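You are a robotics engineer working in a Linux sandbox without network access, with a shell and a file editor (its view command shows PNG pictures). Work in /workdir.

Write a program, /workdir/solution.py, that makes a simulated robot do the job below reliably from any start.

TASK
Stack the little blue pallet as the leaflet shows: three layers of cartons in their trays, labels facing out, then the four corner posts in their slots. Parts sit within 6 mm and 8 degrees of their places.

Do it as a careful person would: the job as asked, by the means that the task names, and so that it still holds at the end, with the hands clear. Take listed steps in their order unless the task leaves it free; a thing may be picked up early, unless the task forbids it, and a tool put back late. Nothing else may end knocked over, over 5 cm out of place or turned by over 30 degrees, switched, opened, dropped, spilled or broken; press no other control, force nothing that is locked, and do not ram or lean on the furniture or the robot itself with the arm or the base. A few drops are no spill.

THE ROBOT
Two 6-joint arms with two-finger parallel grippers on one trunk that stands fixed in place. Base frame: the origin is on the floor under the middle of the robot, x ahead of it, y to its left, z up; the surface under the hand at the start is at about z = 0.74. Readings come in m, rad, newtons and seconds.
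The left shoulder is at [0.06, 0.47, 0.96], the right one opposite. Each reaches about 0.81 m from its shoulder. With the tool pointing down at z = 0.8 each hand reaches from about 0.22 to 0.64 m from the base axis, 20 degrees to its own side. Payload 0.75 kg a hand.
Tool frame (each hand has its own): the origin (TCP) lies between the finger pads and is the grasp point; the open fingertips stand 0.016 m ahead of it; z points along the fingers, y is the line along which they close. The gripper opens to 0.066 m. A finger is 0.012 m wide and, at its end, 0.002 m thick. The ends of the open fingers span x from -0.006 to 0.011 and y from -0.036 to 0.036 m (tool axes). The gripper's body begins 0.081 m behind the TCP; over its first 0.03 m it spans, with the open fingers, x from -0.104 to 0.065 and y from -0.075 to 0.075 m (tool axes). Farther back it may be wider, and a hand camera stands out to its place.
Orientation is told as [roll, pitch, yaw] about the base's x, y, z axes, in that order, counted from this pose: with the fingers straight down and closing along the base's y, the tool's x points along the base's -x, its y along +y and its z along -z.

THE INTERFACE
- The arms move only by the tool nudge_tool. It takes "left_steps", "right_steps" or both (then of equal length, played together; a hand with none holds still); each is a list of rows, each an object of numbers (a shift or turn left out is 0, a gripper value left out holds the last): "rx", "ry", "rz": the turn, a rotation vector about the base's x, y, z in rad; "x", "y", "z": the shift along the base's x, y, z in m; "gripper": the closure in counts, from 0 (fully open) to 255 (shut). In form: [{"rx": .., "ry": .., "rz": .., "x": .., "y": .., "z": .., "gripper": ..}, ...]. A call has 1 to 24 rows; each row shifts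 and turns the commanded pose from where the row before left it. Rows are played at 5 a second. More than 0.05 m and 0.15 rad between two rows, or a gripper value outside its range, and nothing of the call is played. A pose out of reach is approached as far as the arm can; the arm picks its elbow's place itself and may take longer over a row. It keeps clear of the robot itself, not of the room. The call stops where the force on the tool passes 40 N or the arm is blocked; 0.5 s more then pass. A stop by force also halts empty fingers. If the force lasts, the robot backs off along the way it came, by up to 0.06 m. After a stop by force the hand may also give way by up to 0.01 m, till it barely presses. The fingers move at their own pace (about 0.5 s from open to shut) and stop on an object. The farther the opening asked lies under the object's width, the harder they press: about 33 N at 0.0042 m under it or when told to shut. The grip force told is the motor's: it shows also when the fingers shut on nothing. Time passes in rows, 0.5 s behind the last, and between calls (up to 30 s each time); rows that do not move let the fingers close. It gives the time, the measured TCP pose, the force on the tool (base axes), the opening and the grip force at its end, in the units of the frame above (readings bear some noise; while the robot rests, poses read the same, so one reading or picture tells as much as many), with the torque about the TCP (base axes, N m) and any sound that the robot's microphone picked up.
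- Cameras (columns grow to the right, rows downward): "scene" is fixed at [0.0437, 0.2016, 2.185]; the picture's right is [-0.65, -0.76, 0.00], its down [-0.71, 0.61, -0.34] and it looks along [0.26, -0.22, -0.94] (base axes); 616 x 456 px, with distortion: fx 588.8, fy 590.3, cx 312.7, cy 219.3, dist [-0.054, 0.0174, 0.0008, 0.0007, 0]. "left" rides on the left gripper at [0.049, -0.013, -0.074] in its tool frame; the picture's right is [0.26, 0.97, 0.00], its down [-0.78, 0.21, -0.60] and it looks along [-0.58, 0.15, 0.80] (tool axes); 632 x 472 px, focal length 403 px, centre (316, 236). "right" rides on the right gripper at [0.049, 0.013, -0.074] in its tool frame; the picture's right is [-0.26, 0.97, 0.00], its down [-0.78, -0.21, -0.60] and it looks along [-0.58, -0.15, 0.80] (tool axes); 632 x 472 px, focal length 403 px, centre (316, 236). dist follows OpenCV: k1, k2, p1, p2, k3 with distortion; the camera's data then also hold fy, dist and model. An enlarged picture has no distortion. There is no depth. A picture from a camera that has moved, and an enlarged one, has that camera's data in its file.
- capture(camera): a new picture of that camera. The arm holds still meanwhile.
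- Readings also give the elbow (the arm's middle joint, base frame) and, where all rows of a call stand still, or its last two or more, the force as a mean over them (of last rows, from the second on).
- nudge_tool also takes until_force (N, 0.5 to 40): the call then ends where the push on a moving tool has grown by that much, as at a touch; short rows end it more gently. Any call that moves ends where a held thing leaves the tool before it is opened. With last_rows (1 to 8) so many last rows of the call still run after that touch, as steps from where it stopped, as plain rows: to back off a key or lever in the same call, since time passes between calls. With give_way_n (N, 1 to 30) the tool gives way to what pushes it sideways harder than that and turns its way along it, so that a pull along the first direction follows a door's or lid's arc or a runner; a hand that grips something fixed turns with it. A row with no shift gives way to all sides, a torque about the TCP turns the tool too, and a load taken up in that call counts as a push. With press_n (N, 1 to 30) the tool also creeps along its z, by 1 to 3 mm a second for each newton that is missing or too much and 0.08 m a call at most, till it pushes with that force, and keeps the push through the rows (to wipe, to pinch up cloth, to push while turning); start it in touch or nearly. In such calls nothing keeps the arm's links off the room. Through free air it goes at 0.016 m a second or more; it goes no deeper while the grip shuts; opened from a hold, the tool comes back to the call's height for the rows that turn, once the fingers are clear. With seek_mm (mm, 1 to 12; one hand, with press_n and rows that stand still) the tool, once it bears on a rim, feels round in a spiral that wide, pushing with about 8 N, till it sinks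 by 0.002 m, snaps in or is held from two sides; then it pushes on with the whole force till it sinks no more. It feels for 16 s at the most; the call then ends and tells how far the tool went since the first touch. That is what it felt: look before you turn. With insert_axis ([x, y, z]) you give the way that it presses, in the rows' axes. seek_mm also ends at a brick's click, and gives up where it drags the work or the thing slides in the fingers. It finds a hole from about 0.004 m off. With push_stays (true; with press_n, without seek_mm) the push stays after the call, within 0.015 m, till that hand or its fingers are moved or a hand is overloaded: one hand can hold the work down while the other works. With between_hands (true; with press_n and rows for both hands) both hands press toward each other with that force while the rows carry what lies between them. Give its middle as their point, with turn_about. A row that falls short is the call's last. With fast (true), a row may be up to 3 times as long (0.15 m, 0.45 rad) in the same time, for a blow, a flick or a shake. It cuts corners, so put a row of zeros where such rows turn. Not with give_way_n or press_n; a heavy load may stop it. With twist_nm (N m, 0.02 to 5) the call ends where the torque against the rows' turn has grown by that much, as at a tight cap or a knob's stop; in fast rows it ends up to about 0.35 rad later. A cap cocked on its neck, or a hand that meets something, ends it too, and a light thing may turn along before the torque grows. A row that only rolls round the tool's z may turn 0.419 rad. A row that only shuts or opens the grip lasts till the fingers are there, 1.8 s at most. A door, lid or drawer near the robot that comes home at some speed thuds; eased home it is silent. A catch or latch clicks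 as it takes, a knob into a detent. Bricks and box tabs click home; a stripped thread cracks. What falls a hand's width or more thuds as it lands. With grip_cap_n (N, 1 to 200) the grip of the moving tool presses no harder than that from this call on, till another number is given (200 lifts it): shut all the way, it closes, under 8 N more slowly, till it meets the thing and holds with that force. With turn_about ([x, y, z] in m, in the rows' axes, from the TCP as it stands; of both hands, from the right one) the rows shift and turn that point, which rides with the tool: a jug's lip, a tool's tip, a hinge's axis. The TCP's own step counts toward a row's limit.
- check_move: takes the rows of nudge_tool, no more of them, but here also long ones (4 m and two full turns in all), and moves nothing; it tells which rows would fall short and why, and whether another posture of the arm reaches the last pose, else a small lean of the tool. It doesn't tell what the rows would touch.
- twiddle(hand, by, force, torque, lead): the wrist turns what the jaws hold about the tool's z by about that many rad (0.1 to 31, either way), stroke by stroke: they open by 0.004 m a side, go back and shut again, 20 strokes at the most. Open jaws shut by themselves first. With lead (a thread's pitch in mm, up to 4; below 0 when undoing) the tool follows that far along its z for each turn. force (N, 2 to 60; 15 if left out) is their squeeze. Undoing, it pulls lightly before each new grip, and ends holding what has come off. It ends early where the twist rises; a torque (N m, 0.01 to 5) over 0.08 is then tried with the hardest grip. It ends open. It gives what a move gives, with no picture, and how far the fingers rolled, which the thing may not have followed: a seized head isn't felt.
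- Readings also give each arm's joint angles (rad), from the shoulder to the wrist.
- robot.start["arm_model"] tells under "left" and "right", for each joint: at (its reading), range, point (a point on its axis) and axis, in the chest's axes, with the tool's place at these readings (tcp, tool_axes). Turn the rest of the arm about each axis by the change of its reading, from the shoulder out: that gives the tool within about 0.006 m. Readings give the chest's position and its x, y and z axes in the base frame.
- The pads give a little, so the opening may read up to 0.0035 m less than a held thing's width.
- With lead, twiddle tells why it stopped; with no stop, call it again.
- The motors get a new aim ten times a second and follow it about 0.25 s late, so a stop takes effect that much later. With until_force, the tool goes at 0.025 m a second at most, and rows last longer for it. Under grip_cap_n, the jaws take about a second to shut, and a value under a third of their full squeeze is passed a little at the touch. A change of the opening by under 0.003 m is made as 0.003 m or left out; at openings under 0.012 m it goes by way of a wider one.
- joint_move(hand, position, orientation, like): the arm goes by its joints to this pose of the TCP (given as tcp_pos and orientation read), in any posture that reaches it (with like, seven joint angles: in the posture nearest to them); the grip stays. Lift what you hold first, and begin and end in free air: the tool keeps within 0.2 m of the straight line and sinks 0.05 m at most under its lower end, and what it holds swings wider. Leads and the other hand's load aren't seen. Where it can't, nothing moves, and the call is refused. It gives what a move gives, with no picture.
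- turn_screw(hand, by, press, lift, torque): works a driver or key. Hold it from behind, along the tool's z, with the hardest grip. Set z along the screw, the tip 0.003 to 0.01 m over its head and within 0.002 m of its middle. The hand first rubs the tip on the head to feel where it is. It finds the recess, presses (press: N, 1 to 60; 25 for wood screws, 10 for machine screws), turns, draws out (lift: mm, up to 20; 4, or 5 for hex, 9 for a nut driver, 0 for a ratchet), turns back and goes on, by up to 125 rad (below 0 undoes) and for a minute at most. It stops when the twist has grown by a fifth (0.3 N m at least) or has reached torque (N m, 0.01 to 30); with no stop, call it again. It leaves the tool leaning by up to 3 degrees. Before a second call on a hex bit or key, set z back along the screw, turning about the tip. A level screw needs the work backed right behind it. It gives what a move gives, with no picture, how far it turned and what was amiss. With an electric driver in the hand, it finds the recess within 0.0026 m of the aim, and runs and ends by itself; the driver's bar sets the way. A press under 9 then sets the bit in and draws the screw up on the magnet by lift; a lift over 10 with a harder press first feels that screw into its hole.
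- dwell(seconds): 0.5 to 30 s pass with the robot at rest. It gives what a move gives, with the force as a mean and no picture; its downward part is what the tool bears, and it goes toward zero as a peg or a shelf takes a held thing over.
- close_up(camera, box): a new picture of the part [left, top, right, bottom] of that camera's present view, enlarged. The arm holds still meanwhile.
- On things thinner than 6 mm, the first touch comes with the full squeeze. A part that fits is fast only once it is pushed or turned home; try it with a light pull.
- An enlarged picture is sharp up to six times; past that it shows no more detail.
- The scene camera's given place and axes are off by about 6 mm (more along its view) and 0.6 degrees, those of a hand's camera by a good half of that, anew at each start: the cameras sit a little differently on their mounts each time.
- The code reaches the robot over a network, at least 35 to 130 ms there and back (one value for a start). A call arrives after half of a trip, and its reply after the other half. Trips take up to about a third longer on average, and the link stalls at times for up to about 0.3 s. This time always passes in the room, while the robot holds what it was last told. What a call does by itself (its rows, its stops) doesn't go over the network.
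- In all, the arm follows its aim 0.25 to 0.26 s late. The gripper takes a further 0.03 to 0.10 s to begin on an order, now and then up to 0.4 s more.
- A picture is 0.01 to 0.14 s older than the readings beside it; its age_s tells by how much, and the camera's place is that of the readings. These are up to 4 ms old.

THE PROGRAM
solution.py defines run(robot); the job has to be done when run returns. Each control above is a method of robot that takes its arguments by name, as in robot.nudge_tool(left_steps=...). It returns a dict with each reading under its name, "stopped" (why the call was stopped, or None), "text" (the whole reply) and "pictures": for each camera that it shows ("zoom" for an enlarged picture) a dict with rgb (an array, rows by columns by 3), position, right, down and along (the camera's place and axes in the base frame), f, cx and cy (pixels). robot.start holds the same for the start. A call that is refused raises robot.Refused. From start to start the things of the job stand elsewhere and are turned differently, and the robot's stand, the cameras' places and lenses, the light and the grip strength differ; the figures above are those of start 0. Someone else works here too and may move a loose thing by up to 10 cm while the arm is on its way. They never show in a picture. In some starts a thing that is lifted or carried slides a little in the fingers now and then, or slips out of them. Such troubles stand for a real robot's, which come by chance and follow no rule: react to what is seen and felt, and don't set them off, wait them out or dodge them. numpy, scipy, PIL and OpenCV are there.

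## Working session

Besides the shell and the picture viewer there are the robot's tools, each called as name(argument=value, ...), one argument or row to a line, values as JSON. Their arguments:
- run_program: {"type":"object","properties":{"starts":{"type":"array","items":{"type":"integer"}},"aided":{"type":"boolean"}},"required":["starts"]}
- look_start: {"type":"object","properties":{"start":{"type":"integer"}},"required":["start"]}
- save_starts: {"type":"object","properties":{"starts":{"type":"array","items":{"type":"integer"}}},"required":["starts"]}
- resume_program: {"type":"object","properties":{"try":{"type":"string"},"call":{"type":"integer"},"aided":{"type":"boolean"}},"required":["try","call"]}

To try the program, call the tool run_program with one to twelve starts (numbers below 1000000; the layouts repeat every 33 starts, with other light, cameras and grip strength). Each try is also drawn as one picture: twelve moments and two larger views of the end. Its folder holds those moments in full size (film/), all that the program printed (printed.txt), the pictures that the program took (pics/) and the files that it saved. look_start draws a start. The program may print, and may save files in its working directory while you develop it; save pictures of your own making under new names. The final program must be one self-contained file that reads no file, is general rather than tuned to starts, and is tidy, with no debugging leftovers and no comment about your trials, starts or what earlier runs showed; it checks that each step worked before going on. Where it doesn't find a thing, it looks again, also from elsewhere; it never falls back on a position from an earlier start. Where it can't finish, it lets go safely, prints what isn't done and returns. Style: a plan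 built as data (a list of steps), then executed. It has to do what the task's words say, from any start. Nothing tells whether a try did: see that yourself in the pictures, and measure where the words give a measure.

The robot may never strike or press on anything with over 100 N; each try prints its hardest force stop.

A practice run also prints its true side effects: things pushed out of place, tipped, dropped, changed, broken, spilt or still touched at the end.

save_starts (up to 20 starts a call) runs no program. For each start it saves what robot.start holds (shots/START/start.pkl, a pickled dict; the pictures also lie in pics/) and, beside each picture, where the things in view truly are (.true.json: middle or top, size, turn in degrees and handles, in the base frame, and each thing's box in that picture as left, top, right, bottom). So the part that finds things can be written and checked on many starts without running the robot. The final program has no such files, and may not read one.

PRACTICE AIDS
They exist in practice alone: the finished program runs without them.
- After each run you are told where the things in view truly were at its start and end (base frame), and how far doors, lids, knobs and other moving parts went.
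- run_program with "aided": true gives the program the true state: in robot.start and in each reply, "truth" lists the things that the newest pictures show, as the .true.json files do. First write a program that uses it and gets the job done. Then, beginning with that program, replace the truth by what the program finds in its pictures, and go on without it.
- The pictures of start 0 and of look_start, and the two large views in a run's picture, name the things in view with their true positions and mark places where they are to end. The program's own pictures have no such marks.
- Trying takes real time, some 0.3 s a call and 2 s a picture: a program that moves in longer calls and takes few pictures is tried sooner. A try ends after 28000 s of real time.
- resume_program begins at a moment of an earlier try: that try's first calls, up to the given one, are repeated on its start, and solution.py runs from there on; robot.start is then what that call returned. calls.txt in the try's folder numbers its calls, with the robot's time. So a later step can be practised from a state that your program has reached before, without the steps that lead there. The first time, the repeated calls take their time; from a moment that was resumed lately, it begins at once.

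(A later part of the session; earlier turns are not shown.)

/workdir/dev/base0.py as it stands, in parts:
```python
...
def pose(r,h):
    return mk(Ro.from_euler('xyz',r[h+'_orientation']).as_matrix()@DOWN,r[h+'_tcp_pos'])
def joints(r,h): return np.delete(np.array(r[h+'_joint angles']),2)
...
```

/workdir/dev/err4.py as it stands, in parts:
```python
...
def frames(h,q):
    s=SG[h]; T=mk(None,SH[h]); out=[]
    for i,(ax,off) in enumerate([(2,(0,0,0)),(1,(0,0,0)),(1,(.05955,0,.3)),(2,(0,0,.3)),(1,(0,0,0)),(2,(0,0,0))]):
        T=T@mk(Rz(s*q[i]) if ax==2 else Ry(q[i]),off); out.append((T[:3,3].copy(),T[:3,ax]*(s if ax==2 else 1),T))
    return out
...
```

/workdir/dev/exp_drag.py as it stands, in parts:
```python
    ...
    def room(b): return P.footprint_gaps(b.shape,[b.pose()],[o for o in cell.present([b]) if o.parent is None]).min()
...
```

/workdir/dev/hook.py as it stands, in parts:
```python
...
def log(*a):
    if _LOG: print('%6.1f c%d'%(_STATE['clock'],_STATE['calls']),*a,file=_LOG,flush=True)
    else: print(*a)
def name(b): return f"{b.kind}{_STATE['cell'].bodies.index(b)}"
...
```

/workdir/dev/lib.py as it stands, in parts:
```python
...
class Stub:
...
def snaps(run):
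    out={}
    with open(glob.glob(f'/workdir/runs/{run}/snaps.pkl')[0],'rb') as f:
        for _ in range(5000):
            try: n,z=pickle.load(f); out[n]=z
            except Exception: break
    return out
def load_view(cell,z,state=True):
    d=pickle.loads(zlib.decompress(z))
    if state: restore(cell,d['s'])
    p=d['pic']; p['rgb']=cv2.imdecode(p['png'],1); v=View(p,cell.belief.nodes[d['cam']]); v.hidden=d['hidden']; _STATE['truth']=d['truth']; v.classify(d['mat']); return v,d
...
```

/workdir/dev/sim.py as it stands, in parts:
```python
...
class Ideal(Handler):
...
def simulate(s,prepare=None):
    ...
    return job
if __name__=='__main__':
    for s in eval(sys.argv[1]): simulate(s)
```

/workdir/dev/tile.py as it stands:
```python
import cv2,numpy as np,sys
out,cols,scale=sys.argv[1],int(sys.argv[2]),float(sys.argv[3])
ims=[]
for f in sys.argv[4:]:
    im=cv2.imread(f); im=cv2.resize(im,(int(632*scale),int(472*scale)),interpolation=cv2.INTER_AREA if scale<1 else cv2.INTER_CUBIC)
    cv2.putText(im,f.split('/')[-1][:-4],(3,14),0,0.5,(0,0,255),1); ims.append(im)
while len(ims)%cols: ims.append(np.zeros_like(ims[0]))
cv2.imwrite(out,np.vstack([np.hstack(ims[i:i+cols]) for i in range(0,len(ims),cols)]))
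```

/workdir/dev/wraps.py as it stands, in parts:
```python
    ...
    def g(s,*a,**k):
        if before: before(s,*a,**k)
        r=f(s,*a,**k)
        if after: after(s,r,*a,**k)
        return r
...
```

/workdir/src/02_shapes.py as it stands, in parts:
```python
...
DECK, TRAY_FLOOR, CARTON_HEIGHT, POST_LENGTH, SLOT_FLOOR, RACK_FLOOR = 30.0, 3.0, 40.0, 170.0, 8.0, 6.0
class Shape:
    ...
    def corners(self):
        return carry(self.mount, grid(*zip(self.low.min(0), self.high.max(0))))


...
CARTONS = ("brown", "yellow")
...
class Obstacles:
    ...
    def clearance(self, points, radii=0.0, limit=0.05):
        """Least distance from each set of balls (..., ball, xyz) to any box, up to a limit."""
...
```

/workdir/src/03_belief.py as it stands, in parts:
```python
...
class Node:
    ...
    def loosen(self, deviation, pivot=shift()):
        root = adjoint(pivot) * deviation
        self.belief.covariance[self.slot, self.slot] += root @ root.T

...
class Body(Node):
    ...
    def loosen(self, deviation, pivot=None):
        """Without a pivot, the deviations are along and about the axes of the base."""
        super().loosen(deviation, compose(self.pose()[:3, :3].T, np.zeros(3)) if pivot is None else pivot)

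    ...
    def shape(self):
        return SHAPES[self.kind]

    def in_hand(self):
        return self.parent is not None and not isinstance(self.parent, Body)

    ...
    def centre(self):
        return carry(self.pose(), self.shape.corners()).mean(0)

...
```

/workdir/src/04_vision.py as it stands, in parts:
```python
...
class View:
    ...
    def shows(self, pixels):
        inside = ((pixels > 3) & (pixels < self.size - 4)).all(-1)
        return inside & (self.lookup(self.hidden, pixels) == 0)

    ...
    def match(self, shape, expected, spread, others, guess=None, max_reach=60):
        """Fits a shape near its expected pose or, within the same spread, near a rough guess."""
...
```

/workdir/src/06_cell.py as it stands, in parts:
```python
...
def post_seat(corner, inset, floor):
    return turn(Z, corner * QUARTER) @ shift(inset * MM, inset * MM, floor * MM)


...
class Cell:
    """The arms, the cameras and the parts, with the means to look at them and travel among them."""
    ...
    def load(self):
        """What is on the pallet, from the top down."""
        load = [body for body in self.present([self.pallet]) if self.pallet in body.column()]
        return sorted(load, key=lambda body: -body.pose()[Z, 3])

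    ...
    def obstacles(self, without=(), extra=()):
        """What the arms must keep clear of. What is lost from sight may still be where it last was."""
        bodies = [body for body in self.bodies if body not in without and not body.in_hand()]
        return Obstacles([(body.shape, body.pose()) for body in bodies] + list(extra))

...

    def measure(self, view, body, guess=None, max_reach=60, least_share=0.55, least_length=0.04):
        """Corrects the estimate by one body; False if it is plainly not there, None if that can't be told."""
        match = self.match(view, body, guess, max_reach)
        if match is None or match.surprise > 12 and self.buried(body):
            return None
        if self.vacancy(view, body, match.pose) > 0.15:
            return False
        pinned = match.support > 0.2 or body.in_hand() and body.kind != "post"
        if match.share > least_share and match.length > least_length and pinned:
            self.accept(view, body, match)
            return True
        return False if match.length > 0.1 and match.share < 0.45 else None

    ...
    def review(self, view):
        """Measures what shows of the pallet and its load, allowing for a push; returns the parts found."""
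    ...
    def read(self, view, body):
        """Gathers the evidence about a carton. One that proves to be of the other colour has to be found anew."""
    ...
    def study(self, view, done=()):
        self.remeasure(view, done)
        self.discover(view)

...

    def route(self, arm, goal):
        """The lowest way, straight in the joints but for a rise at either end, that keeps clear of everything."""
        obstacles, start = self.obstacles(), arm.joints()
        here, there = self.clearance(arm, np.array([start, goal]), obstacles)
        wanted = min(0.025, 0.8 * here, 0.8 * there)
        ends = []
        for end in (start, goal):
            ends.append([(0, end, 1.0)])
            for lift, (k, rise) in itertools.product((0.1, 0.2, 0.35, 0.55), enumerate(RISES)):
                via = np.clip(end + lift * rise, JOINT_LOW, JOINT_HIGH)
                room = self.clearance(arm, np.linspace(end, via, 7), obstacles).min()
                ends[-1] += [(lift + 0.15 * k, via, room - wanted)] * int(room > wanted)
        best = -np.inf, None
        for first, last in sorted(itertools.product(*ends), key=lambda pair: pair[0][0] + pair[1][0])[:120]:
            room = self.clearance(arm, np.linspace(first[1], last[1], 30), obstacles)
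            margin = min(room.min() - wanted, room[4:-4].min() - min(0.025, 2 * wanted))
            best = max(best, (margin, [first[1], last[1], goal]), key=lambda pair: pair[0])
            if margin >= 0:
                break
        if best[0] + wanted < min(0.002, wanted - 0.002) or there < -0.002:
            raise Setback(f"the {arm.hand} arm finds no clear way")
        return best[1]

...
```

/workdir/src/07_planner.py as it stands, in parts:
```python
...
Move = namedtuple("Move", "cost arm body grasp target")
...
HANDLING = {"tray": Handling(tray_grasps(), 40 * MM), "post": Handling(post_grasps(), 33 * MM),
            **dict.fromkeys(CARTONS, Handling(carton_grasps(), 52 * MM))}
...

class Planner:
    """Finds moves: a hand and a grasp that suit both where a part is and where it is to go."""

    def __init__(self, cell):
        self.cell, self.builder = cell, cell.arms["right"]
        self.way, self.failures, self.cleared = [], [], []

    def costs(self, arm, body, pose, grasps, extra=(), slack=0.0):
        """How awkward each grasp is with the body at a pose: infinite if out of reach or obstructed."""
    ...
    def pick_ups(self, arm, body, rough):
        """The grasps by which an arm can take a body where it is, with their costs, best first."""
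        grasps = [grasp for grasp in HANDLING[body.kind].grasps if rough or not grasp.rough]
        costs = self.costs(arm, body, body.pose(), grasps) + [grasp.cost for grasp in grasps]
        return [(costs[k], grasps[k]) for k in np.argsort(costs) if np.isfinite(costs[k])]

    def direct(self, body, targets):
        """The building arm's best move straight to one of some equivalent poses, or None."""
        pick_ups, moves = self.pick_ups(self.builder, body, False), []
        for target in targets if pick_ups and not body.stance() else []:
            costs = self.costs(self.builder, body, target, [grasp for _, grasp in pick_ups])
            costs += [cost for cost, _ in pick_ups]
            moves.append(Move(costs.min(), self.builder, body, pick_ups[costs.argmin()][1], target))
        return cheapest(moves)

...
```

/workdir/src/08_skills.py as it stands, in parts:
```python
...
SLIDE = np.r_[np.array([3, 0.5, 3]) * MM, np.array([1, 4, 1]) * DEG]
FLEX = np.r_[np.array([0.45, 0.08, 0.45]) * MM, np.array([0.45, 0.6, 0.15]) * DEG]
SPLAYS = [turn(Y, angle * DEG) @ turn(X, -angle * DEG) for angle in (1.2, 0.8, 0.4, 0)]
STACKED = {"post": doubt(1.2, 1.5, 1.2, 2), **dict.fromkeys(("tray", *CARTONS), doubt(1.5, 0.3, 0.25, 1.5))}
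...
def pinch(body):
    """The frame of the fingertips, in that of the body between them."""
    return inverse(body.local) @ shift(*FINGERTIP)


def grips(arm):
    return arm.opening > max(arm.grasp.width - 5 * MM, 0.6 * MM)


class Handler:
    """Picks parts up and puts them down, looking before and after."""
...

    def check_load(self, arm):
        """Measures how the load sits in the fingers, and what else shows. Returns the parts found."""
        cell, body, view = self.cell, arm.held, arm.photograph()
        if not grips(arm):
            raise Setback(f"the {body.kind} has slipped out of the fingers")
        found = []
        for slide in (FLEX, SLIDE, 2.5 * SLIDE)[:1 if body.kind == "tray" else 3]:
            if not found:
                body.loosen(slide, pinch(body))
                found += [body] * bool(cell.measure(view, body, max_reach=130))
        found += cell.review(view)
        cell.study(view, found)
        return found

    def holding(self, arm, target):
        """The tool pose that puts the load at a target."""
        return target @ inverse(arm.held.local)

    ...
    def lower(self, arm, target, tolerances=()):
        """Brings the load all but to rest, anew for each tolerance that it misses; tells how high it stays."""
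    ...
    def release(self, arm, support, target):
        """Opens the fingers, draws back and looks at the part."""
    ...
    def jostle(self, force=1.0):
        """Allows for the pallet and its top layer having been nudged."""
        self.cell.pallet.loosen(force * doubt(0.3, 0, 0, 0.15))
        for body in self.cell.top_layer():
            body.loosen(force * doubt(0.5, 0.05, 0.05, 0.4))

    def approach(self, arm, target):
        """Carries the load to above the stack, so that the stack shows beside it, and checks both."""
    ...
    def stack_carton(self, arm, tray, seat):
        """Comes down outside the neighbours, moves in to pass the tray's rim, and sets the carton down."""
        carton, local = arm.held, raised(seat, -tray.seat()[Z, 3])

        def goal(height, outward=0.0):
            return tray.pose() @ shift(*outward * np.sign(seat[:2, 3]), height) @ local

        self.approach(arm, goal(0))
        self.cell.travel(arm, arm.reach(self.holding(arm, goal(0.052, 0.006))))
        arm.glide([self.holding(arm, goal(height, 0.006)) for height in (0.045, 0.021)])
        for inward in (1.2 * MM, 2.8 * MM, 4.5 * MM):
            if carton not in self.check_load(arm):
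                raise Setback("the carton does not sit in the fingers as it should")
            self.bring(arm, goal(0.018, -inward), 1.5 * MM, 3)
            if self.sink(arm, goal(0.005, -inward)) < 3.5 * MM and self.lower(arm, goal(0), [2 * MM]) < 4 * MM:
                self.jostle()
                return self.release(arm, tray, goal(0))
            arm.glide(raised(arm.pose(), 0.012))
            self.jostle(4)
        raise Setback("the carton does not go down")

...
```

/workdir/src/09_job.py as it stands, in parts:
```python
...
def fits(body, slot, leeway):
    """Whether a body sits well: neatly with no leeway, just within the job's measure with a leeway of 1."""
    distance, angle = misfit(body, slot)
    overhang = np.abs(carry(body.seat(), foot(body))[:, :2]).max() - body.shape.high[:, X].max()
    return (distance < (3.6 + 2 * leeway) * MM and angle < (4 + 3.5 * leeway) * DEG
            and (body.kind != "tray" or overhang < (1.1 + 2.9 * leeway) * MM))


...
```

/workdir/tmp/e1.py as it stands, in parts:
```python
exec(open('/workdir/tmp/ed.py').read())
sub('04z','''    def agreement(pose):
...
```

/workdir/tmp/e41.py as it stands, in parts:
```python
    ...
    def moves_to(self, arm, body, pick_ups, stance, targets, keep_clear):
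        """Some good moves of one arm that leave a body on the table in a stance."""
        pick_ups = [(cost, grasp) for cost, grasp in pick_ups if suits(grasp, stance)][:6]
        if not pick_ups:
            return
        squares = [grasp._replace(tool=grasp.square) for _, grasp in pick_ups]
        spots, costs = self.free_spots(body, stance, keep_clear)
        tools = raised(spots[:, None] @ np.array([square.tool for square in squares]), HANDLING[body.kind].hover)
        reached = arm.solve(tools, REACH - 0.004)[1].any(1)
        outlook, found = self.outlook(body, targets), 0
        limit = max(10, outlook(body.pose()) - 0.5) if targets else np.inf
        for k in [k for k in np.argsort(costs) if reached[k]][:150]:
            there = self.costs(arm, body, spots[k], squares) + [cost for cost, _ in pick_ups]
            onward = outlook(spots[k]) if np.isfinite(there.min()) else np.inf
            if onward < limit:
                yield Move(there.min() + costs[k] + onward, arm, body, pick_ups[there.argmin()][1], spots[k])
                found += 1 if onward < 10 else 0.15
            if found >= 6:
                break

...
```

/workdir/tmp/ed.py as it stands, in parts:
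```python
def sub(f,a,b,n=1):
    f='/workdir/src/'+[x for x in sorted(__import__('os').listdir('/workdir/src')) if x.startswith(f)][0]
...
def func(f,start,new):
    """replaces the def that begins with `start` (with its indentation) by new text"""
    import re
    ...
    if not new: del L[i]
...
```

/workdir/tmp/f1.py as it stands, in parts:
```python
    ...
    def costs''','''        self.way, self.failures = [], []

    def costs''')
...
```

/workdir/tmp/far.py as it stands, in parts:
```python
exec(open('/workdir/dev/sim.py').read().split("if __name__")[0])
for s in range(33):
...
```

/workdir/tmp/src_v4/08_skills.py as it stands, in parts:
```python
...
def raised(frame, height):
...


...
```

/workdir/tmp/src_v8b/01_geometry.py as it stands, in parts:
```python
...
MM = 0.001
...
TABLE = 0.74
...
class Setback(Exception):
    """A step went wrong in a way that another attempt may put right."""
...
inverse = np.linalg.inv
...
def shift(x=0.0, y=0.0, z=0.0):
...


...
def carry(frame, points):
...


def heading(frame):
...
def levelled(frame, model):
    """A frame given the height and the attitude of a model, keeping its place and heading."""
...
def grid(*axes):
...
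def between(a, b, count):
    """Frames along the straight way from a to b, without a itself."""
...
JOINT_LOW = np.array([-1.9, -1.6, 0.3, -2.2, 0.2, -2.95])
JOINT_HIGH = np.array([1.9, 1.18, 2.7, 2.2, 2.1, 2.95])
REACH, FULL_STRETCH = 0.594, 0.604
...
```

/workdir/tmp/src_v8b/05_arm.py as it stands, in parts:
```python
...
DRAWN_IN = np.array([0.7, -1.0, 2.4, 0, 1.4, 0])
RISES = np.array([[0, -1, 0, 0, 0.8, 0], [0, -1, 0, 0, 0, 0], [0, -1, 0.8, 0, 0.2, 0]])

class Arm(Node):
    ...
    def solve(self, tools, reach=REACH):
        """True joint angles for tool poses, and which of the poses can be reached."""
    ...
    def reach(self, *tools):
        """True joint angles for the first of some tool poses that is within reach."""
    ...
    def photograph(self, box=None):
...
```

View /workdir/tmp/t.jpg

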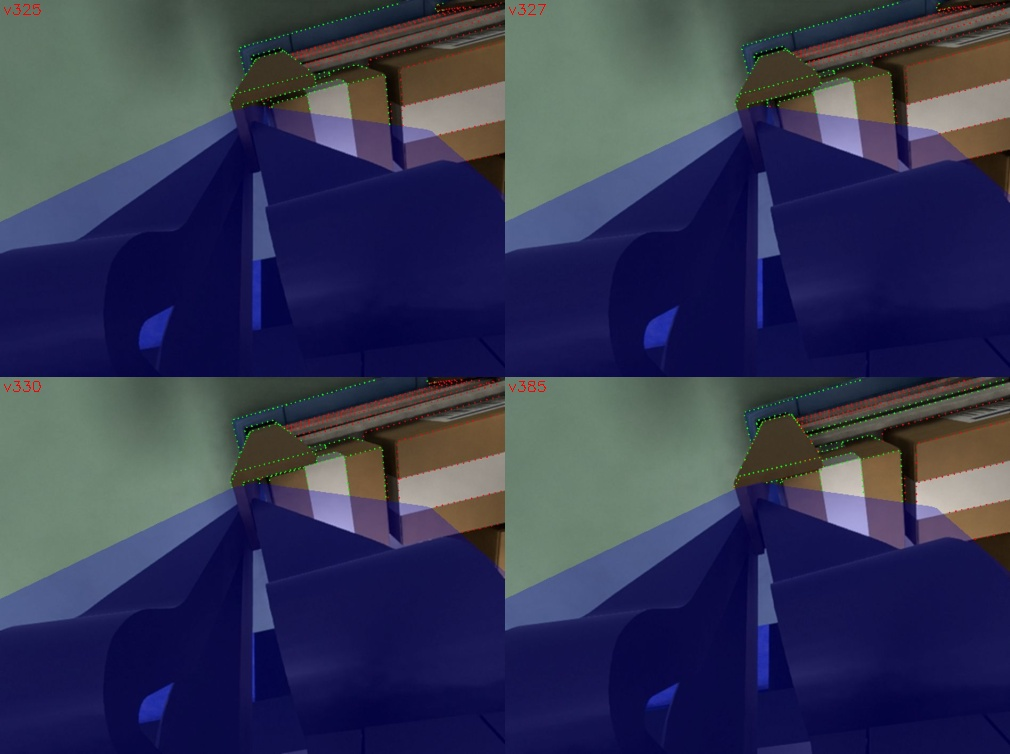

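```bash
cd /workdir; awk '$1>=1270 && $1<=1325' runs/032_start2876/log.txt | grep -E 'VIEW|post20|sink|SET|PICK|pallet0|tray4|stack' | cut -c1-140 | head -50; awk '$1>=1417 && $1<=1440' runs/032_start2876/log.txt | grep -E 'VIEW|post20|sink|SET|PICK|pallet0' | cut -c1-140 | head -30
```

```text
1273.2 c723 VIEW 208 cam right
1273.2 c723     pallet0   NO sh 0.51 su 0.41 L 335 chi  0.2 [-0.08  0.09 -0.13  0.03 -0.01  0.06]
1273.2 c723     tray4     ok sh 0.88 su 0.76 L 271 chi  0.1 [ 0.03  0.02 -0.   -0.   -0.01  0.04]
1273.2 c723     pallet0   NO sh 0.51 su 0.41 L 335 chi  0.4 [-0.09  0.06 -0.09  0.03 -0.03  0.06]
1275.6 c724     sink 0.5 [-1.81 -2.01]
1277.2 c726 VIEW 209 cam right
1277.2 c726     pallet0   ok sh 0.56 su 0.41 L 390 chi  0.2 [-0.1  -0.13 -0.08  0.04 -0.01 -0.04]
1277.2 c726     tray4     NO sh 0.65 su 0.20 L 281 chi  0.2 [-0.03  0.11 -0.03  0.01 -0.01  0.12]
1277.2 c726     tray4     NO sh 0.65 su 0.20 L 281 chi  0.2 [-0.03  0.11 -0.03  0.01 -0.01  0.12]
1280.4 c729 VIEW 210 cam right
1280.4 c729     pallet0   NO sh 0.52 su 0.40 L 339 chi  0.1 [-0.01  0.09 -0.03  0.02 -0.   -0.01]
1280.4 c729     tray4     ok sh 0.87 su 0.70 L 264 chi  0.0 [-0.04  0.01 -0.   -0.   -0.01  0.06]
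1280.4 c729     pallet0   NO sh 0.53 su 0.43 L 339 chi  0.4 [-0.1   0.13 -0.03  0.01 -0.03 -0.02]
1283.6 c732 VIEW 211 cam right
1283.6 c732     pallet0   NO sh 0.46 su 0.35 L 354 chi  0.3 [-0.18  0.14  0.06 -0.02  0.01  0.  ]
1283.6 c732     tray4     ok sh 0.85 su 0.73 L 264 chi  0.1 [ 0.04  0.03 -0.01  0.   -0.02  0.04]
1283.6 c732     pallet0   NO sh 0.46 su 0.35 L 354 chi  0.7 [-0.2   0.14  0.07 -0.02 -0.02  0.02]
1286.1 c733     sink 0.4 [-1.87 -1.38]
1287.7 c735 VIEW 212 cam right
1287.7 c735     pallet0   NO sh 0.54 su 0.47 L 367 chi  0.1 [-0.1   0.12 -0.1   0.03 -0.01  0.01]
1287.7 c735     tray4     ok sh 0.86 su 0.72 L 270 chi  0.0 [ 0.01  0.06 -0.02  0.   -0.    0.03]
1287.7 c735     pallet0   NO sh 0.54 su 0.47 L 367 chi  0.2 [-0.11  0.05 -0.08  0.02 -0.02  0.03]
1291.0 c738 VIEW 213 cam right
1291.0 c738     pallet0   NO sh 0.46 su 0.04 L 339 chi  0.2 [ 0.   -0.08 -0.03  0.03 -0.    0.07]
1291.0 c738     tray4     ok sh 0.68 su 0.32 L 279 chi  0.3 [ 0.08  0.07 -0.02  0.   -0.    0.08]
1291.0 c738     pallet0   NO sh 0.45 su 0.04 L 339 chi  0.4 [-0.13 -0.06 -0.07  0.03 -0.02  0.01]
1294.2 c741 VIEW 214 cam right
1294.2 c741     pallet0   NO sh 0.43 su 0.02 L 335 chi  1.5 [-0.43 -0.2  -0.23  0.06 -0.02 -0.02]
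1294.2 c741     pallet0   NO sh 0.62 su 0.12 L 211 chi  9.8 [12.55  0.67  0.05  0.    0.05  0.26]
1294.2 c741     tray4     ok sh 0.71 su 0.29 L 276 chi  0.2 [-0.11  0.01 -0.01 -0.   -0.01  0.06]
1294.2 c741     pallet0   NO sh 0.43 su 0.02 L 335 chi  0.7 [-0.11 -0.1  -0.18  0.06 -0.04 -0.01]
1297.7 c744 VIEW 215 cam right
1297.7 c744     pallet0   NO sh 0.48 su 0.37 L 354 chi  1.1 [-0.38  0.23 -0.13  0.02 -0.   -0.06]
1297.7 c744     tray4     ok sh 0.75 su 0.43 L 271 chi  0.1 [-0.08  0.01 -0.01 -0.    0.    0.01]
1297.7 c744     pallet0   NO sh 0.48 su 0.38 L 354 chi  1.1 [-0.18  0.21 -0.    0.01 -0.05 -0.07]
1300.4 c745     sink -0.4 [-1.18 -3.35]
1301.9 c747 VIEW 216 cam right
1301.9 c747     pallet0   NO sh 0.53 su 0.38 L 393 chi  0.6 [-0.17  0.39 -0.15  0.02 -0.01  0.01]
1301.9 c747     tray4     NO sh 0.52 su 0.03 L 336 chi  0.1 [-0.06  0.1  -0.03  0.01  0.    0.13]
1301.9 c747     pallet0   NO sh 0.53 su 0.38 L 393 chi  0.6 [-0.15  0.34 -0.09  0.01 -0.02  0.01]
1301.9 c747     tray4     NO sh 0.52 su 0.03 L 336 chi  0.1 [-0.06  0.1  -0.03  0.01  0.    0.13]
1307.0 c750 VIEW 217 cam right
1307.0 c750     pallet0   NO sh 0.50 su 0.05 L 239 chi  0.5 [-0.36  0.06 -0.12  0.02  0.    0.05]
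1307.0 c750     tray4     ok sh 0.79 su 0.61 L 249 chi  0.1 [ 0.03  0.02  0.   -0.01 -0.    0.09]
1307.0 c750     pallet0   NO sh 0.47 su 0.04 L 261 chi  0.8 [-0.2  -0.01 -0.14  0.04 -0.05 -0.01]
1307.0 c750 SETBACK the post cannot be lined up with its slot
1309.5 c751 SETDOWN [ 0.41 -0.25]
1313.8 c753 VIEW 218 cam right
1313.8 c753     pallet0   ok sh 0.80 su 0.72 L 161 chi  0.2 [ 0.11  0.18 -0.06  0.03  0.02 -0.01]
1317.5 c755     sink 0.4 [-1.1   1.36]
1417.8 c808 VIEW 241 cam right
1417.8 c808     post20    NO sh 0.90 su 0.13 L 309 chi  2.4 [-0.78 -1.74 -0.03  0.01  0.28  0.23]
1417.8 c808     post20    ok sh 0.96 su 0.90 L 308 chi  4.4 [-0.47 -4.2   0.38 -0.6   0.24 -0.11]
1417.8 c808     pallet0   ok sh 1.00 su 1.00 L 290 chi  0.8 [-0.22 -0.21 -0.18 -0.01 -0.04  0.03]
1417.8 c808   released post20 [-0.07 -0.34  0.25 -0.5   0.22 -0.23]
1417.8 c809 VIEW 242 cam scene
1417.8 c809     pallet0   ok sh 0.91 su 0.73 L 577 chi  0.3 [-0.01  0.15  0.01 -0.02  0.    0.02]
1417.8 c809     post20    ok sh 1.00 su 1.00 L 675 chi  0.7 [ 0.16 -0.12  0.19  0.14 -0.01  0.19]
1417.8 c809 PICK right post20 [ 0.4  -0.27] tilt 0 
1422.6 c811 VIEW 243 cam right
1422.6 c811     post20    ok sh 1.00 su 1.00 L 460 chi  6.1 [-0.09  0.22  0.4   0.55 -0.03  0.5 ]
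1436.3 c819 VIEW 244 cam right
1436.3 c819     post20    ok sh 0.83 su 0.14 L 343 chi  0.6 [-0.13 -0.39  0.07  0.14  0.06  0.07]
1436.3 c819     post20    ok sh 0.90 su 0.13 L 326 chi  1.6 [-0.1   0.03  2.86  0.89 -0.12  0.25]
1436.3 c819     post20    ok sh 0.92 su 0.15 L 327 chi  0.4 [-0.01  0.2   4.42  0.74 -0.16  0.25]
1436.3 c819     pallet0   NO sh 0.51 su 0.37 L 255 chi  1.1 [-0.38  0.29 -0.35  0.05 -0.01 -0.05]
1436.3 c819     pallet0   NO sh 0.49 su 0.37 L 255 chi  0.4 [-0.01  0.05 -0.05  0.03 -0.03 -0.09]
1436.3 c819 SETBACK the post cannot be lined up with its slot
1439.0 c820 SETDOWN [ 0.41 -0.25]
```

```bash
cd /workdir; cat > tmp/w2.py <<'E'
exec(open('/workdir/dev/lib.py').read())
import re
for run,t in (('032_start2704',1064.6),('032_start2704',1105.2),('032_start3094',1114.5)):
    L=open(f'runs/{run}/log.txt').read().splitlines(); n=max(int(l.split()[3]) for l in L if ' VIEW ' in l and float(l.split()[0])<=t)
    n=min(int(l.split()[3]) for l in L if ' VIEW ' in l and float(l.split()[0])>t)
    S=snaps(run); cell=Cell(Stub(int(run.split('start')[1]))); _STATE['cell']=cell; v,d=load_view(cell,S[n]); arm=cell.arms['right']; post=arm.held
    h=Handler(cell,Planner(cell)); print(run,name(post),'pinch',np.round(pinch(post)[:3,3]/MM,1))
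    for corner in range(4):
        seat=post_seat(corner,76,SLOT_FLOOR)
        goal=lambda height,aside=(0,0),splay=SPLAYS[-1]: cell.pallet.pose()@seat@shift(*aside,(DECK-SLOT_FLOOR)*MM+height)@splay
        ready=[goal(0.011,(out,out),splay) for out in (0.012,0.008,0.004,0.002) for splay in SPLAYS[::3]]
        J,ok=arm.solve(np.array([h.holding(arm,p) for p in ready]),FULL_STRETCH)
        print(corner,ok*1,np.round(cell.clearance(arm,J,cell.obstacles())/MM,1))
    print([l[:90] for l in L if 'STEP post' in l and float(l.split()[0])<=t][-1])
E
python tmp/w2.py
```

```text
032_start2704 post19 pinch [-14.5  -1.5 157. ]
0 [1 1 1 1 1 1 1 1] [11.4 11.  10.3  9.5  6.3  5.5  4.3  3.5]
1 [1 1 1 1 1 1 1 1] [11.4 11.  10.7 10.1  6.7  6.1  4.7  4.1]
2 [1 1 1 1 1 1 1 1] [11.4 11.  10.3  9.8  6.3  5.8  4.2  3.8]
3 [1 1 1 1 1 1 1 1] [11.4 11.  10.1  9.   6.1  5.   4.1  3. ]
1050.7 c585 STEP post 1
032_start2704 post19 pinch [ -1.5 -14.  158.2]
0 [1 1 1 1 1 1 1 1] [11.4 11.  10.3  9.5  6.3  5.5  4.3  3.5]
1 [1 1 1 1 1 1 1 1] [11.4 11.  10.7 10.2  6.7  6.2  4.7  4.2]
2 [1 1 1 1 1 1 1 1] [11.4 11.  10.2  9.9  6.2  5.9  4.2  3.9]
3 [0 1 1 1 1 1 1 1] [10.7 11.  10.1  9.   6.1  5.1  4.1  3.1]
1050.7 c585 STEP post 1
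032_start3094 post19 pinch [ -1.5 -13.8 157.4]
0 [1 1 1 1 1 1 1 1] [11.4 11.   9.3  9.3  5.3  5.3  3.3  3.3]
1 [1 1 1 1 1 1 1 1] [11.4 11.   9.9  9.6  5.9  5.6  3.9  3.6]
2 [1 1 1 1 1 1 1 1] [11.4 11.  10.8  9.6  6.8  5.6  4.8  3.6]
3 [0 1 1 1 1 1 1 1] [10.2 11.  10.2 10.2  6.2  6.2  4.2  4.2]
1106.1 c616 STEP post 1
```

```bash
cd /workdir; awk '$1>=1190 && $1<=1274' runs/032_start2876/log.txt | grep -E 'post20|sink|SET|PICK|STEP|gap' | cut -c1-140 | head -50; cd runs/032_start2876; python ../../dev/tile.py /workdir/tmp/t.jpg 2 0.8 v203.jpg v205.jpg v217.jpg v244.jpg;  awk '$1>=1190 && $1<=1274' log.txt | grep VIEW | tr '\n' ';'
```

```text
1191.6 c661     sink -11.1 [-0.05  0.85]
1193.3 c662     sink 1.8 [ 0.38 -1.79]
1203.1 c669 STEP post 2
1203.1 c670 PICK right post20 [ 0.6  -0.43] tilt 12 
1212.0 c673     post20    ok sh 0.76 su 0.48 L 417 chi  3.7 [-0.32 -0.61  0.05  0.06 -0.17 -0.05]
1220.5 c679   gap 2.0
1226.4 c682     post20    ok sh 0.92 su 0.49 L 323 chi  4.8 [ 0.02 -2.13 -0.15  0.04  0.01  0.15]
1230.0 c685     post20    ok sh 0.93 su 0.51 L 323 chi  0.4 [ 0.55  0.14 -0.2   0.17 -0.19 -0.06]
1233.3 c688     post20    ok sh 0.82 su 0.43 L 323 chi  0.1 [-0.16  0.03 -0.13  0.05  0.06  0.  ]
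1236.4 c691     post20    ok sh 0.79 su 0.42 L 323 chi  0.1 [ 0.07 -0.08 -0.19 -0.01 -0.03 -0.03]
1238.8 c692     sink 0.4 [-1.72 -1.05]
1240.3 c694     post20    ok sh 0.76 su 0.21 L 327 chi  1.2 [ 0.87  1.43  0.12  0.53 -0.31 -0.02]
1243.5 c697     post20    ok sh 0.89 su 0.18 L 329 chi  0.4 [-0.84  0.11 -0.11  0.03  0.28  0.04]
1243.5 c697     post20    ok sh 0.89 su 0.18 L 329 chi  0.1 [-0.86  0.09 -0.44  0.04  0.25  0.03]
1243.5 c697     post20    ok sh 0.89 su 0.18 L 329 chi  0.1 [-0.89  0.08 -0.95  0.06  0.19  0.1 ]
1247.0 c700     post20    NO sh 0.47 su 0.01 L 322 chi  1.1 [-1.06 -3.45 -4.49 -3.71  0.36  0.31]
1247.0 c700     post20    NO sh 0.45 su 0.05 L 319 chi  1.8 [-0.99  0.03 -3.68 -2.59  0.83  0.48]
1252.7 c704     sink 0.0 [-1.77 -1.25]
1265.2 c715     sink 1.2 [-2.39 -2.  ]
1196.1 c665 VIEW 189 cam right;1199.3 c667 VIEW 190 cam right;1203.1 c669 VIEW 191 cam right;1203.1 c670 VIEW 192 cam scene;1212.0 c673 VIEW 193 cam right;1226.4 c682 VIEW 194 cam right;1230.0 c685 VIEW 195 cam right;1233.3 c688 VIEW 196 cam right;1236.4 c691 VIEW 197 cam right;1240.3 c694 VIEW 198 cam right;1243.5 c697 VIEW 199 cam right;1247.0 c700 VIEW 200 cam right;1250.3 c703 VIEW 201 cam right;1254.3 c706 VIEW 202 cam right;1257.5 c709 VIEW 203 cam right;1260.8 c712 VIEW 204 cam right;1262.8 c714 VIEW 205 cam right;1266.8 c717 VIEW 206 cam right;1269.9 c720 VIEW 207 cam right;1273.2 c723 VIEW 208 cam right;
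```

View /workdir/tmp/t.jpg

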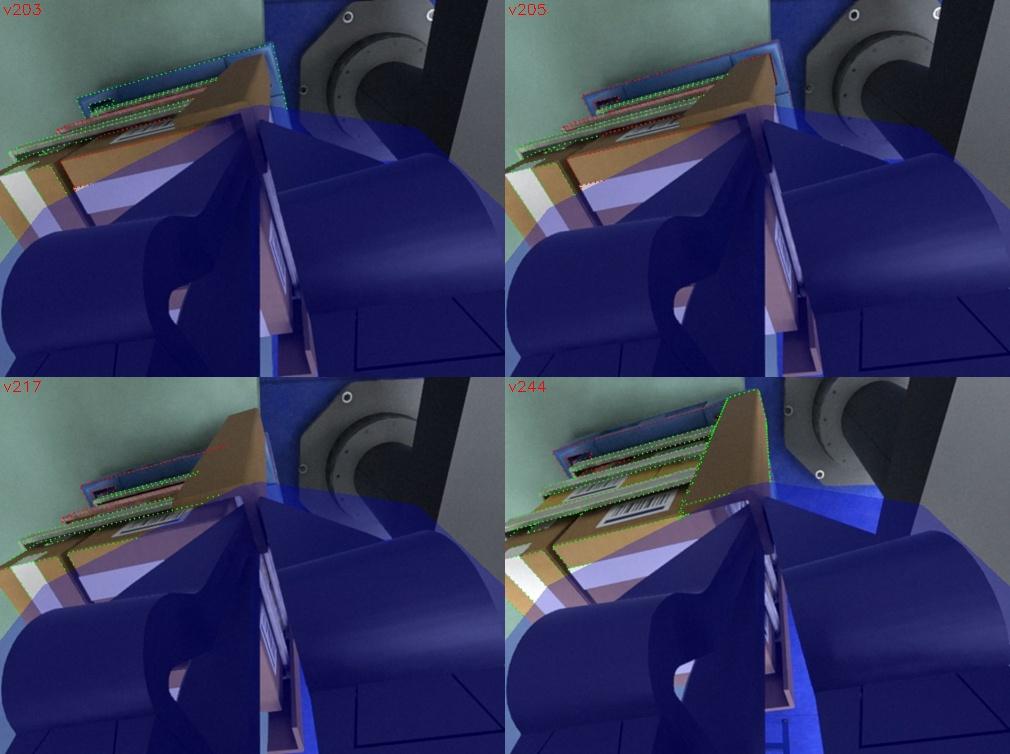

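```bash
cd /workdir; cp -r src tmp/src_v9; cat > tmp/e4.py <<'E'
exec(open('/workdir/tmp/ed.py').read())
sub('06','''    def measure(self, view, body, guess=None, max_reach=60, least_share=0.55, least_length=0.04):''',
'''    def measure(self, view, body, guess=None, max_reach=60, least_share=0.55, least_length=0.04, least_support=0.2):''')
sub('06','''        pinned = match.support > 0.2 or body.in_hand() and body.kind != "post"
        if match.share > least_share and match.length > least_length and pinned:
''','''        if match.share > least_share and match.length > least_length and match.support > least_support:
''')
sub('08','''SPLAYS =''','''SLIDES = {"tray": [(0, 0.55, 0)], "post": [(0, 0.55, 0.2), (1, 0.55, 0.2), (2.7, 0.55, 0.2), (0.5, 0.7, 0.08)],
          **dict.fromkeys(CARTONS, [(0, 0.55, 0), (1, 0.55, 0), (2.7, 0.55, 0)])}
SPLAYS =''')
func('08','    def check_load(','''    def measure_load(self, view, body):
        """Tries ever larger slides in the fingers, each with its own demands on the edges' share and support."""
        body.loosen(FLEX, pinch(body))
        for slide, share, support in SLIDES[body.kind]:
            covariance = self.cell.belief.covariance.copy()
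            body.loosen(slide * SLIDE, pinch(body))
            if self.cell.measure(view, body, max_reach=130, least_share=share, least_support=support):
                return True
            self.cell.belief.covariance = covariance
        return False

    def check_load(self, arm):
        """Measures how the load sits in the fingers, and what else shows. Returns the parts found."""
        body, view = arm.held, arm.photograph()
        if not grips(arm):
            raise Setback(f"the {body.kind} has slipped out of the fingers")
        found = [body] * self.measure_load(view, body) + self.cell.review(view)
        self.cell.study(view, found)
        return found

''')
sub('08','''        """Comes down outside the neighbours, moves in to pass the tray's rim, and sets the carton down."""
        carton, local = arm.held, raised(seat, -tray.seat()[Z, 3])

        def goal(height, outward=0.0):
            return tray.pose() @ shift(*outward * np.sign(seat[:2, 3]), height) @ local

''','''        """Comes down outside the neighbours and moves in to pass the tray's rim. The carton ends halfway between
        its place in the tray and its place over the pallet."""
        carton, local = arm.held, raised(seat, -tray.seat()[Z, 3])

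        def goal(height, outward=0.0):
            return tray.pose() @ shift(*outward * np.sign(seat[:2, 3]), height) @ local

        def home():
            return between(goal(0), levelled(self.cell.pallet.pose() @ seat, goal(0)), 2)[0]

''')
sub('08','''self.lower(arm, goal(0), [2 * MM]) < 4 * MM:
                self.jostle()
                return self.release(arm, tray, goal(0))''','''self.lower(arm, home(), [2 * MM]) < 4 * MM:
                self.jostle()
                return self.release(arm, tray, home())''')
sub('09','(3.6 + 2 * leeway) * MM','(3.6 + 1.5 * leeway) * MM')
E
python tmp/e4.py; grep -n "def func" -A14 tmp/ed.py; sed -n '/def measure_load/,/def holding/p' src/08_skills.py
cat > tmp/routes.py <<'E'
exec(open('/workdir/dev/sim.py').read().split("if __name__")[0])
log=lambda *a:None
ST=[]
def go(cell,arm,goal,what):
    try: way=cell.route(arm,goal)
    except Setback: ST.append((what,'FAIL',0,0,0)); arm.reading=goal; return
    if arm.held is not None:
        J=np.vstack([np.linspace(a,b,12) for a,b in zip([arm.joints()]+way,way)]); T=arm.frames(J)[-1]
        c=carry(T@arm.held.local,arm.held.shape.corners()); room=cell.clearance(arm,J,cell.obstacles())
        ST.append((what,'ok',c[...,Z].min(1).max()-TABLE,c.mean(1)[:,X].min(),room.min()))
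    arm.reading=goal
op,osd,ost=Ideal.pick,Ideal.set_down,Ideal.stack_tray
def pick(s,arm,b,g):
    s.p0=b.pose(); op(s,arm,b,g); arm.opening=g.width; arm.reading=arm.reach(raised(s.p0@g.tool,HANDLING[b.kind].hover))
def set_down(s,arm,spot):
    go(s.cell,arm,arm.reach(s.holding(arm,raised(spot,HANDLING[arm.held.kind].hover))),'down-'+arm.held.kind.replace('yellow','brown')); osd(s,arm,spot)
def stack(s,arm,sup,seat):
    cell=s.cell; k=arm.held.kind.replace('yellow','brown')
    if k=='post':
        goal=lambda height,aside,splay: cell.pallet.pose()@seat@shift(*aside,(DECK-SLOT_FLOOR)*MM+height)@splay
        ready=[goal(0.011,(out,out),splay) for out in (0.012,0.008,0.004,0.002) for splay in SPLAYS[::3]]
        go(cell,arm,arm.reach(*(s.holding(arm,p) for p in ready)),'post')
    else:
        cell.travel=lambda a,g,o=None: go(cell,a,g,'stack-'+k); s.check_load=lambda a:[cell.pallet]
        s.approach(arm,cell.pallet.pose()@seat)
    ost(s,arm,sup,seat)
Ideal.pick,Ideal.set_down=pick,set_down; Ideal.stack_tray=Ideal.stack_carton=Ideal.insert_post=stack
import io,contextlib as cl
for s in eval(sys.argv[1]):
    n=len(ST); b=io.StringIO()
    with cl.redirect_stdout(b): simulate(s)
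    if 'STUCK' in b.getvalue() or any(x[1]=='FAIL' for x in ST[n:]): print(s,[x[0] for x in ST[n:] if x[1]=='FAIL'],b.getvalue()[-90:].strip())
pickle.dump(ST,open(sys.argv[2],'wb'))
E
cat > tmp/rstat.py <<'E'
import pickle,numpy as np
ST=pickle.load(open('/workdir/tmp/ra.pkl','rb'))+pickle.load(open('/workdir/tmp/rb.pkl','rb'))
for k in sorted({x[0] for x in ST}):
    A=np.array([x[2:] for x in ST if x[0]==k and x[1]=='ok'])*1000
    print(k.ljust(12),len(A),'fail',sum(x[0]==k and x[1]=='FAIL' for x in ST),'height p50/90/max',np.percentile(A[:,0],[50,90,100]).round(),'minx p0/10/50',np.percentile(A[:,1],[0,10,50]).round(),'room',np.percentile(A[:,2],[0,5,50]).round(1))
E
(timeout 560 python tmp/routes.py "range(0,33,2)" tmp/ra.pkl & timeout 560 python tmp/routes.py "range(1,33,2)" tmp/rb.pkl; wait); python tmp/rstat.py
```

```text
4:def func(f,start,new):
5-    """replaces the def that begins with `start` (with its indentation) by new text"""
6-    import re
7-    f='/workdir/src/'+[x for x in sorted(__import__('os').listdir('/workdir/src')) if x.startswith(f)][0]
8-    L=open(f).read().split('\n'); i=[k for k,l in enumerate(L) if l.startswith(start)]; assert len(i)==1,(f,start,i); i=i[0]
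9-    ind=len(start)-len(start.lstrip()); j=i+1
10-    while j<len(L) and (not L[j].strip() or len(L[j])-len(L[j].lstrip())>ind): j+=1
11-    while not L[j-1].strip(): j-=1
12-    L[i:j]=new.strip('\n').split('\n') if new else []
13-    if not new: del L[i]
14-    open(f,'w').write('\n'.join(L))
    def measure_load(self, view, body):
        """Tries ever larger slides in the fingers, each with its own demands on the edges' share and support."""
        body.loosen(FLEX, pinch(body))
        for slide, share, support in SLIDES[body.kind]:
            covariance = self.cell.belief.covariance.copy()
            body.loosen(slide * SLIDE, pinch(body))
            if self.cell.measure(view, body, max_reach=130, least_share=share, least_support=support):
                return True
            self.cell.belief.covariance = covariance
        return False

    def check_load(self, arm):
        """Measures how the load sits in the fingers, and what else shows. Returns the parts found."""
        body, view = arm.held, arm.photograph()
        if not grips(arm):
            raise Setback(f"the {body.kind} has slipped out of the fingers")
        found = [body] * self.measure_load(view, body) + self.cell.review(view)
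        self.cell.study(view, found)
        return found

    def holding(self, arm, target):
down-brown   264 fail 0 height p50/90/max [ 56. 230. 332.] minx p0/10/50 [265. 306. 339.] room [ 8.2 16.9 32.1]
down-post    23 fail 0 height p50/90/max [ 93. 131. 370.] minx p0/10/50 [426. 427. 559.] room [11.5 11.5 11.5]
down-tray    75 fail 0 height p50/90/max [ 94. 225. 303.] minx p0/10/50 [348. 366. 380.] room [14.4 19.3 29.9]
post         132 fail 0 height p50/90/max [116. 227. 338.] minx p0/10/50 [198. 262. 383.] room [ 7.5  9.  11.4]
stack-brown  396 fail 0 height p50/90/max [219. 265. 311.] minx p0/10/50 [257. 321. 348.] room [ 0.3 19.9 29.8]
stack-tray   99 fail 0 height p50/90/max [214. 260. 287.] minx p0/10/50 [245. 272. 365.] room [14.  19.6 30. ]
```

```bash
cd /workdir; cat > tmp/e5.py <<'E'
exec(open('/workdir/tmp/ed.py').read())
sub('05','''RISES = np.array([[0, -1, 0, 0, 0.8, 0], [0, -1, 0, 0, 0, 0], [0, -1, 0.8, 0, 0.2, 0]])''',
'''RISES = np.array([[0, -1, 0, 0, 0.8, 0], [0, -1, 0, 0, 0, 0], [0, -1, 0.8, 0, 0.2, 0],
                  [1, -0.1, 0, 0, 0.08, 0], [-1, -0.1, 0, 0, 0.08, 0]])''')
sub('06','''but for a rise at either end, that keeps clear of everything."""''','''but for a rise or swing at either end, that keeps clear of things."""''')
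sub('06','pair[1][0])[:120]:','pair[1][0])[:300]:')
sub('07','''            costs += [cost for cost, _ in pick_ups]
            moves.append(''','''            costs += [cost + tray_risk(body, target, grasp) for cost, grasp in pick_ups]
            moves.append(''')
sub('07','''                yield Move(there.min() + costs[k] + onward, arm, body, pick_ups[there.argmin()][1], spots[k])
''','''                grasp = pick_ups[there.argmin()][1]
                yield Move(there.min() + costs[k] + onward + tray_risk(body, spots[k], grasp), arm, body, grasp, spots[k])
''')
sub('07','''class Planner:''','''def tray_risk(body, target, grasp):
    """The cost of swinging a tray round, and of holding it by its far wall, so that it hangs toward the table's edge."""
    beyond = max((target @ grasp.square - target)[X, 3] - 0.02, 0)
    return (body.kind == "tray") * (50 * beyond + 0.4 * abs(heading(target @ inverse(body.pose()))))


class Planner:''')
E
python tmp/e5.py
cat > tmp/w3.py <<'E'
exec(open('/workdir/dev/lib.py').read())
log=lambda *a:None
R5=RISES
for run,t in (('032_start2704',1064.6),('032_start2704',1105.2),('032_start3094',1114.5)):
    L=open(f'runs/{run}/log.txt').read().splitlines(); n=max(int(l.split()[3]) for l in L if ' VIEW ' in l and float(l.split()[0])<=t)
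    S=snaps(run); cell=Cell(Stub(int(run.split('start')[1]))); _STATE['cell']=cell
    v,d=load_view(cell,S[n]); p0=[b for b in cell.bodies if name(b)=='post19'][0].pose()
    v,d=load_view(cell,S[n+1]); arm=cell.arms['right']; post=arm.held; h=Handler(cell,Planner(cell))
    arm.reading=arm.reach(h.holding(arm,raised(p0,.033)))-arm.offsets
    seat=post_seat(0,76,SLOT_FLOOR)
    goal=arm.reach(h.holding(arm,cell.pallet.pose()@seat@shift(.012,.012,.033)@SPLAYS[0]))
    print(run,'from',p0[:2,3],'pallet',cell.pallet.centre(),'slot',(cell.pallet.pose()@seat)[:2,3])
    for RISES in (R5[:3],R5):
        t0=time.time()
        try:
            way=cell.route(arm,goal); J=np.vstack([np.linspace(a,b,12) for a,b in zip([arm.joints()]+way,way)]); c=(arm.frames(J)[-1]@post.local)[:,:3,3]
            print('  ok',np.round(c[[11,17,23]],2).tolist(),'room',cell.clearance(arm,J,cell.obstacles()).min()/MM,'%.1fs'%(time.time()-t0))
        except Setback as e: print('  fail','%.1fs'%(time.time()-t0))
E
python tmp/w3.py
(timeout 560 python tmp/routes.py "range(0,33,2)" tmp/ra.pkl & timeout 560 python tmp/routes.py "range(1,33,2)" tmp/rb.pkl; wait); python tmp/rstat.py
```

```text
032_start2704 from [ 0.56 -0.26] pallet [ 0.38 -0.11  0.75] slot [ 0.29 -0.05]
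  fail 0.1s
  fail 0.2s
032_start2704 from [ 0.45 -0.31] pallet [ 0.38 -0.11  0.75] slot [ 0.29 -0.05]
  fail 0.1s
  fail 0.2s
032_start3094 from [ 0.45 -0.35] pallet [ 0.37 -0.1   0.75] slot [ 0.28 -0.05]
  fail 0.1s
  fail 0.2s
down-brown   264 fail 0 height p50/90/max [ 56. 230. 338.] minx p0/10/50 [265. 306. 338.] room [ 8.2 16.9 32.1]
down-post    23 fail 0 height p50/90/max [ 93.  97. 229.] minx p0/10/50 [426. 430. 559.] room [11.5 11.5 11.5]
down-tray    75 fail 0 height p50/90/max [ 95. 229. 343.] minx p0/10/50 [349. 374. 380.] room [14.4 19.3 29.8]
post         132 fail 0 height p50/90/max [116. 227. 338.] minx p0/10/50 [198. 262. 383.] room [ 7.5  9.  11.4]
stack-brown  396 fail 0 height p50/90/max [219. 265. 380.] minx p0/10/50 [257. 322. 349.] room [ 0.3 18.7 29.7]
stack-tray   99 fail 0 height p50/90/max [180. 261. 263.] minx p0/10/50 [336. 351. 380.] room [14.  20.2 29.6]
```

```bash
cd /workdir; cat > tmp/e6.py <<'E'
exec(open('/workdir/tmp/ed.py').read())
sub('05','''RISES = np.array([[0, -1, 0, 0, 0.8, 0], [0, -1, 0, 0, 0, 0], [0, -1, 0.8, 0, 0.2, 0],
                  [1, -0.1, 0, 0, 0.08, 0], [-1, -0.1, 0, 0, 0.08, 0]])''',
'''RISES = np.array([[0, -1, 0, 0, 0.8, 0], [0, -1, 0, 0, 0, 0], [0, -1, 0.8, 0, 0.2, 0]])
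HOISTS = grid((0, -0.04, 0.04), (0, -0.04, 0.04), (0.09, 0.16))''')
func('06','    def route(','''    def ways_up(self, arm, end, obstacles, wanted):
        """Joint angles that are reached from an end of a route with the wanted clearance, and their costs."""
        vias = [(lift + 0.15 * k, np.clip(end + lift * rise, JOINT_LOW, JOINT_HIGH))
                for lift in (0.1, 0.2, 0.35, 0.55) for k, rise in enumerate(RISES)]
        hoisted, reached = arm.solve(shift(*HOISTS.T) @ arm.frames(end)[-1])
        vias += zip(0.1 + 3 * np.abs(HOISTS[reached]).sum(1), hoisted[reached])
        clear = [via for via in vias if self.clearance(arm, np.linspace(end, via[1], 7), obstacles).min() > wanted]
        return [(0, end)] + clear

    def route(self, arm, goal):
        """The lowest way, straight in the joints but for a rise at either end, that keeps clear of everything."""
        obstacles, start = self.obstacles(), arm.joints()
        here, there = self.clearance(arm, np.array([start, goal]), obstacles)
        wanted, best = min(0.025, 0.8 * here, 0.8 * there), (-np.inf, None)
        ends = (self.ways_up(arm, end, obstacles, wanted) for end in (start, goal))
        for first, last in sorted(itertools.product(*ends), key=lambda pair: pair[0][0] + pair[1][0])[:400]:
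            room = self.clearance(arm, np.linspace(first[1], last[1], 30), obstacles)
            margin = min(room.min() - wanted, room[4:-4].min() - min(0.025, 2 * wanted))
            best = max(best, (margin, [first[1], last[1], goal]), key=lambda pair: pair[0])
            if margin >= 0:
                break
        if best[0] + wanted < min(0.002, wanted - 0.002) or there < -0.002:
            raise Setback(f"the {arm.hand} arm finds no clear way")
        return best[1]
''')
E
python tmp/e6.py; sed -i 's/for RISES in (R5\[:3\],R5):/for _ in (0,):/' tmp/w3.py; python tmp/w3.py
(timeout 560 python tmp/routes.py "range(0,33,2)" tmp/ra.pkl & timeout 560 python tmp/routes.py "range(1,33,2)" tmp/rb.pkl; wait); python tmp/rstat.py
```

```text
032_start2704 from [ 0.56 -0.26] pallet [ 0.38 -0.11  0.75] slot [ 0.29 -0.05]
  ok [[0.59, -0.26, 0.89], [0.46, -0.13, 0.92], [0.28, -0.04, 0.94]] room 9.152968924365812 0.3s
032_start2704 from [ 0.45 -0.31] pallet [ 0.38 -0.11  0.75] slot [ 0.29 -0.05]
  ok [[0.39, -0.32, 0.9], [0.36, -0.19, 0.93], [0.24, -0.08, 0.94]] room 11.353071812093306 0.4s
032_start3094 from [ 0.45 -0.35] pallet [ 0.37 -0.1   0.75] slot [ 0.28 -0.05]
  ok [[0.39, -0.37, 0.93], [0.35, -0.22, 0.94], [0.23, -0.08, 0.94]] room 11.35307181209232 0.3s
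down-brown   264 fail 0 height p50/90/max [ 56. 230. 338.] minx p0/10/50 [265. 306. 338.] room [ 8.2 16.9 32.1]
down-post    23 fail 0 height p50/90/max [ 93. 131. 370.] minx p0/10/50 [426. 427. 559.] room [11.5 11.5 11.5]
down-tray    75 fail 0 height p50/90/max [ 95. 229. 343.] minx p0/10/50 [349. 374. 380.] room [14.4 19.3 29.8]
post         132 fail 0 height p50/90/max [116. 224. 338.] minx p0/10/50 [198. 262. 383.] room [ 7.5  9.1 11.4]
stack-brown  396 fail 0 height p50/90/max [219. 265. 380.] minx p0/10/50 [257. 322. 349.] room [ 0.3 18.7 29.7]
stack-tray   99 fail 0 height p50/90/max [180. 261. 263.] minx p0/10/50 [336. 351. 380.] room [14.  20.2 29.6]
```

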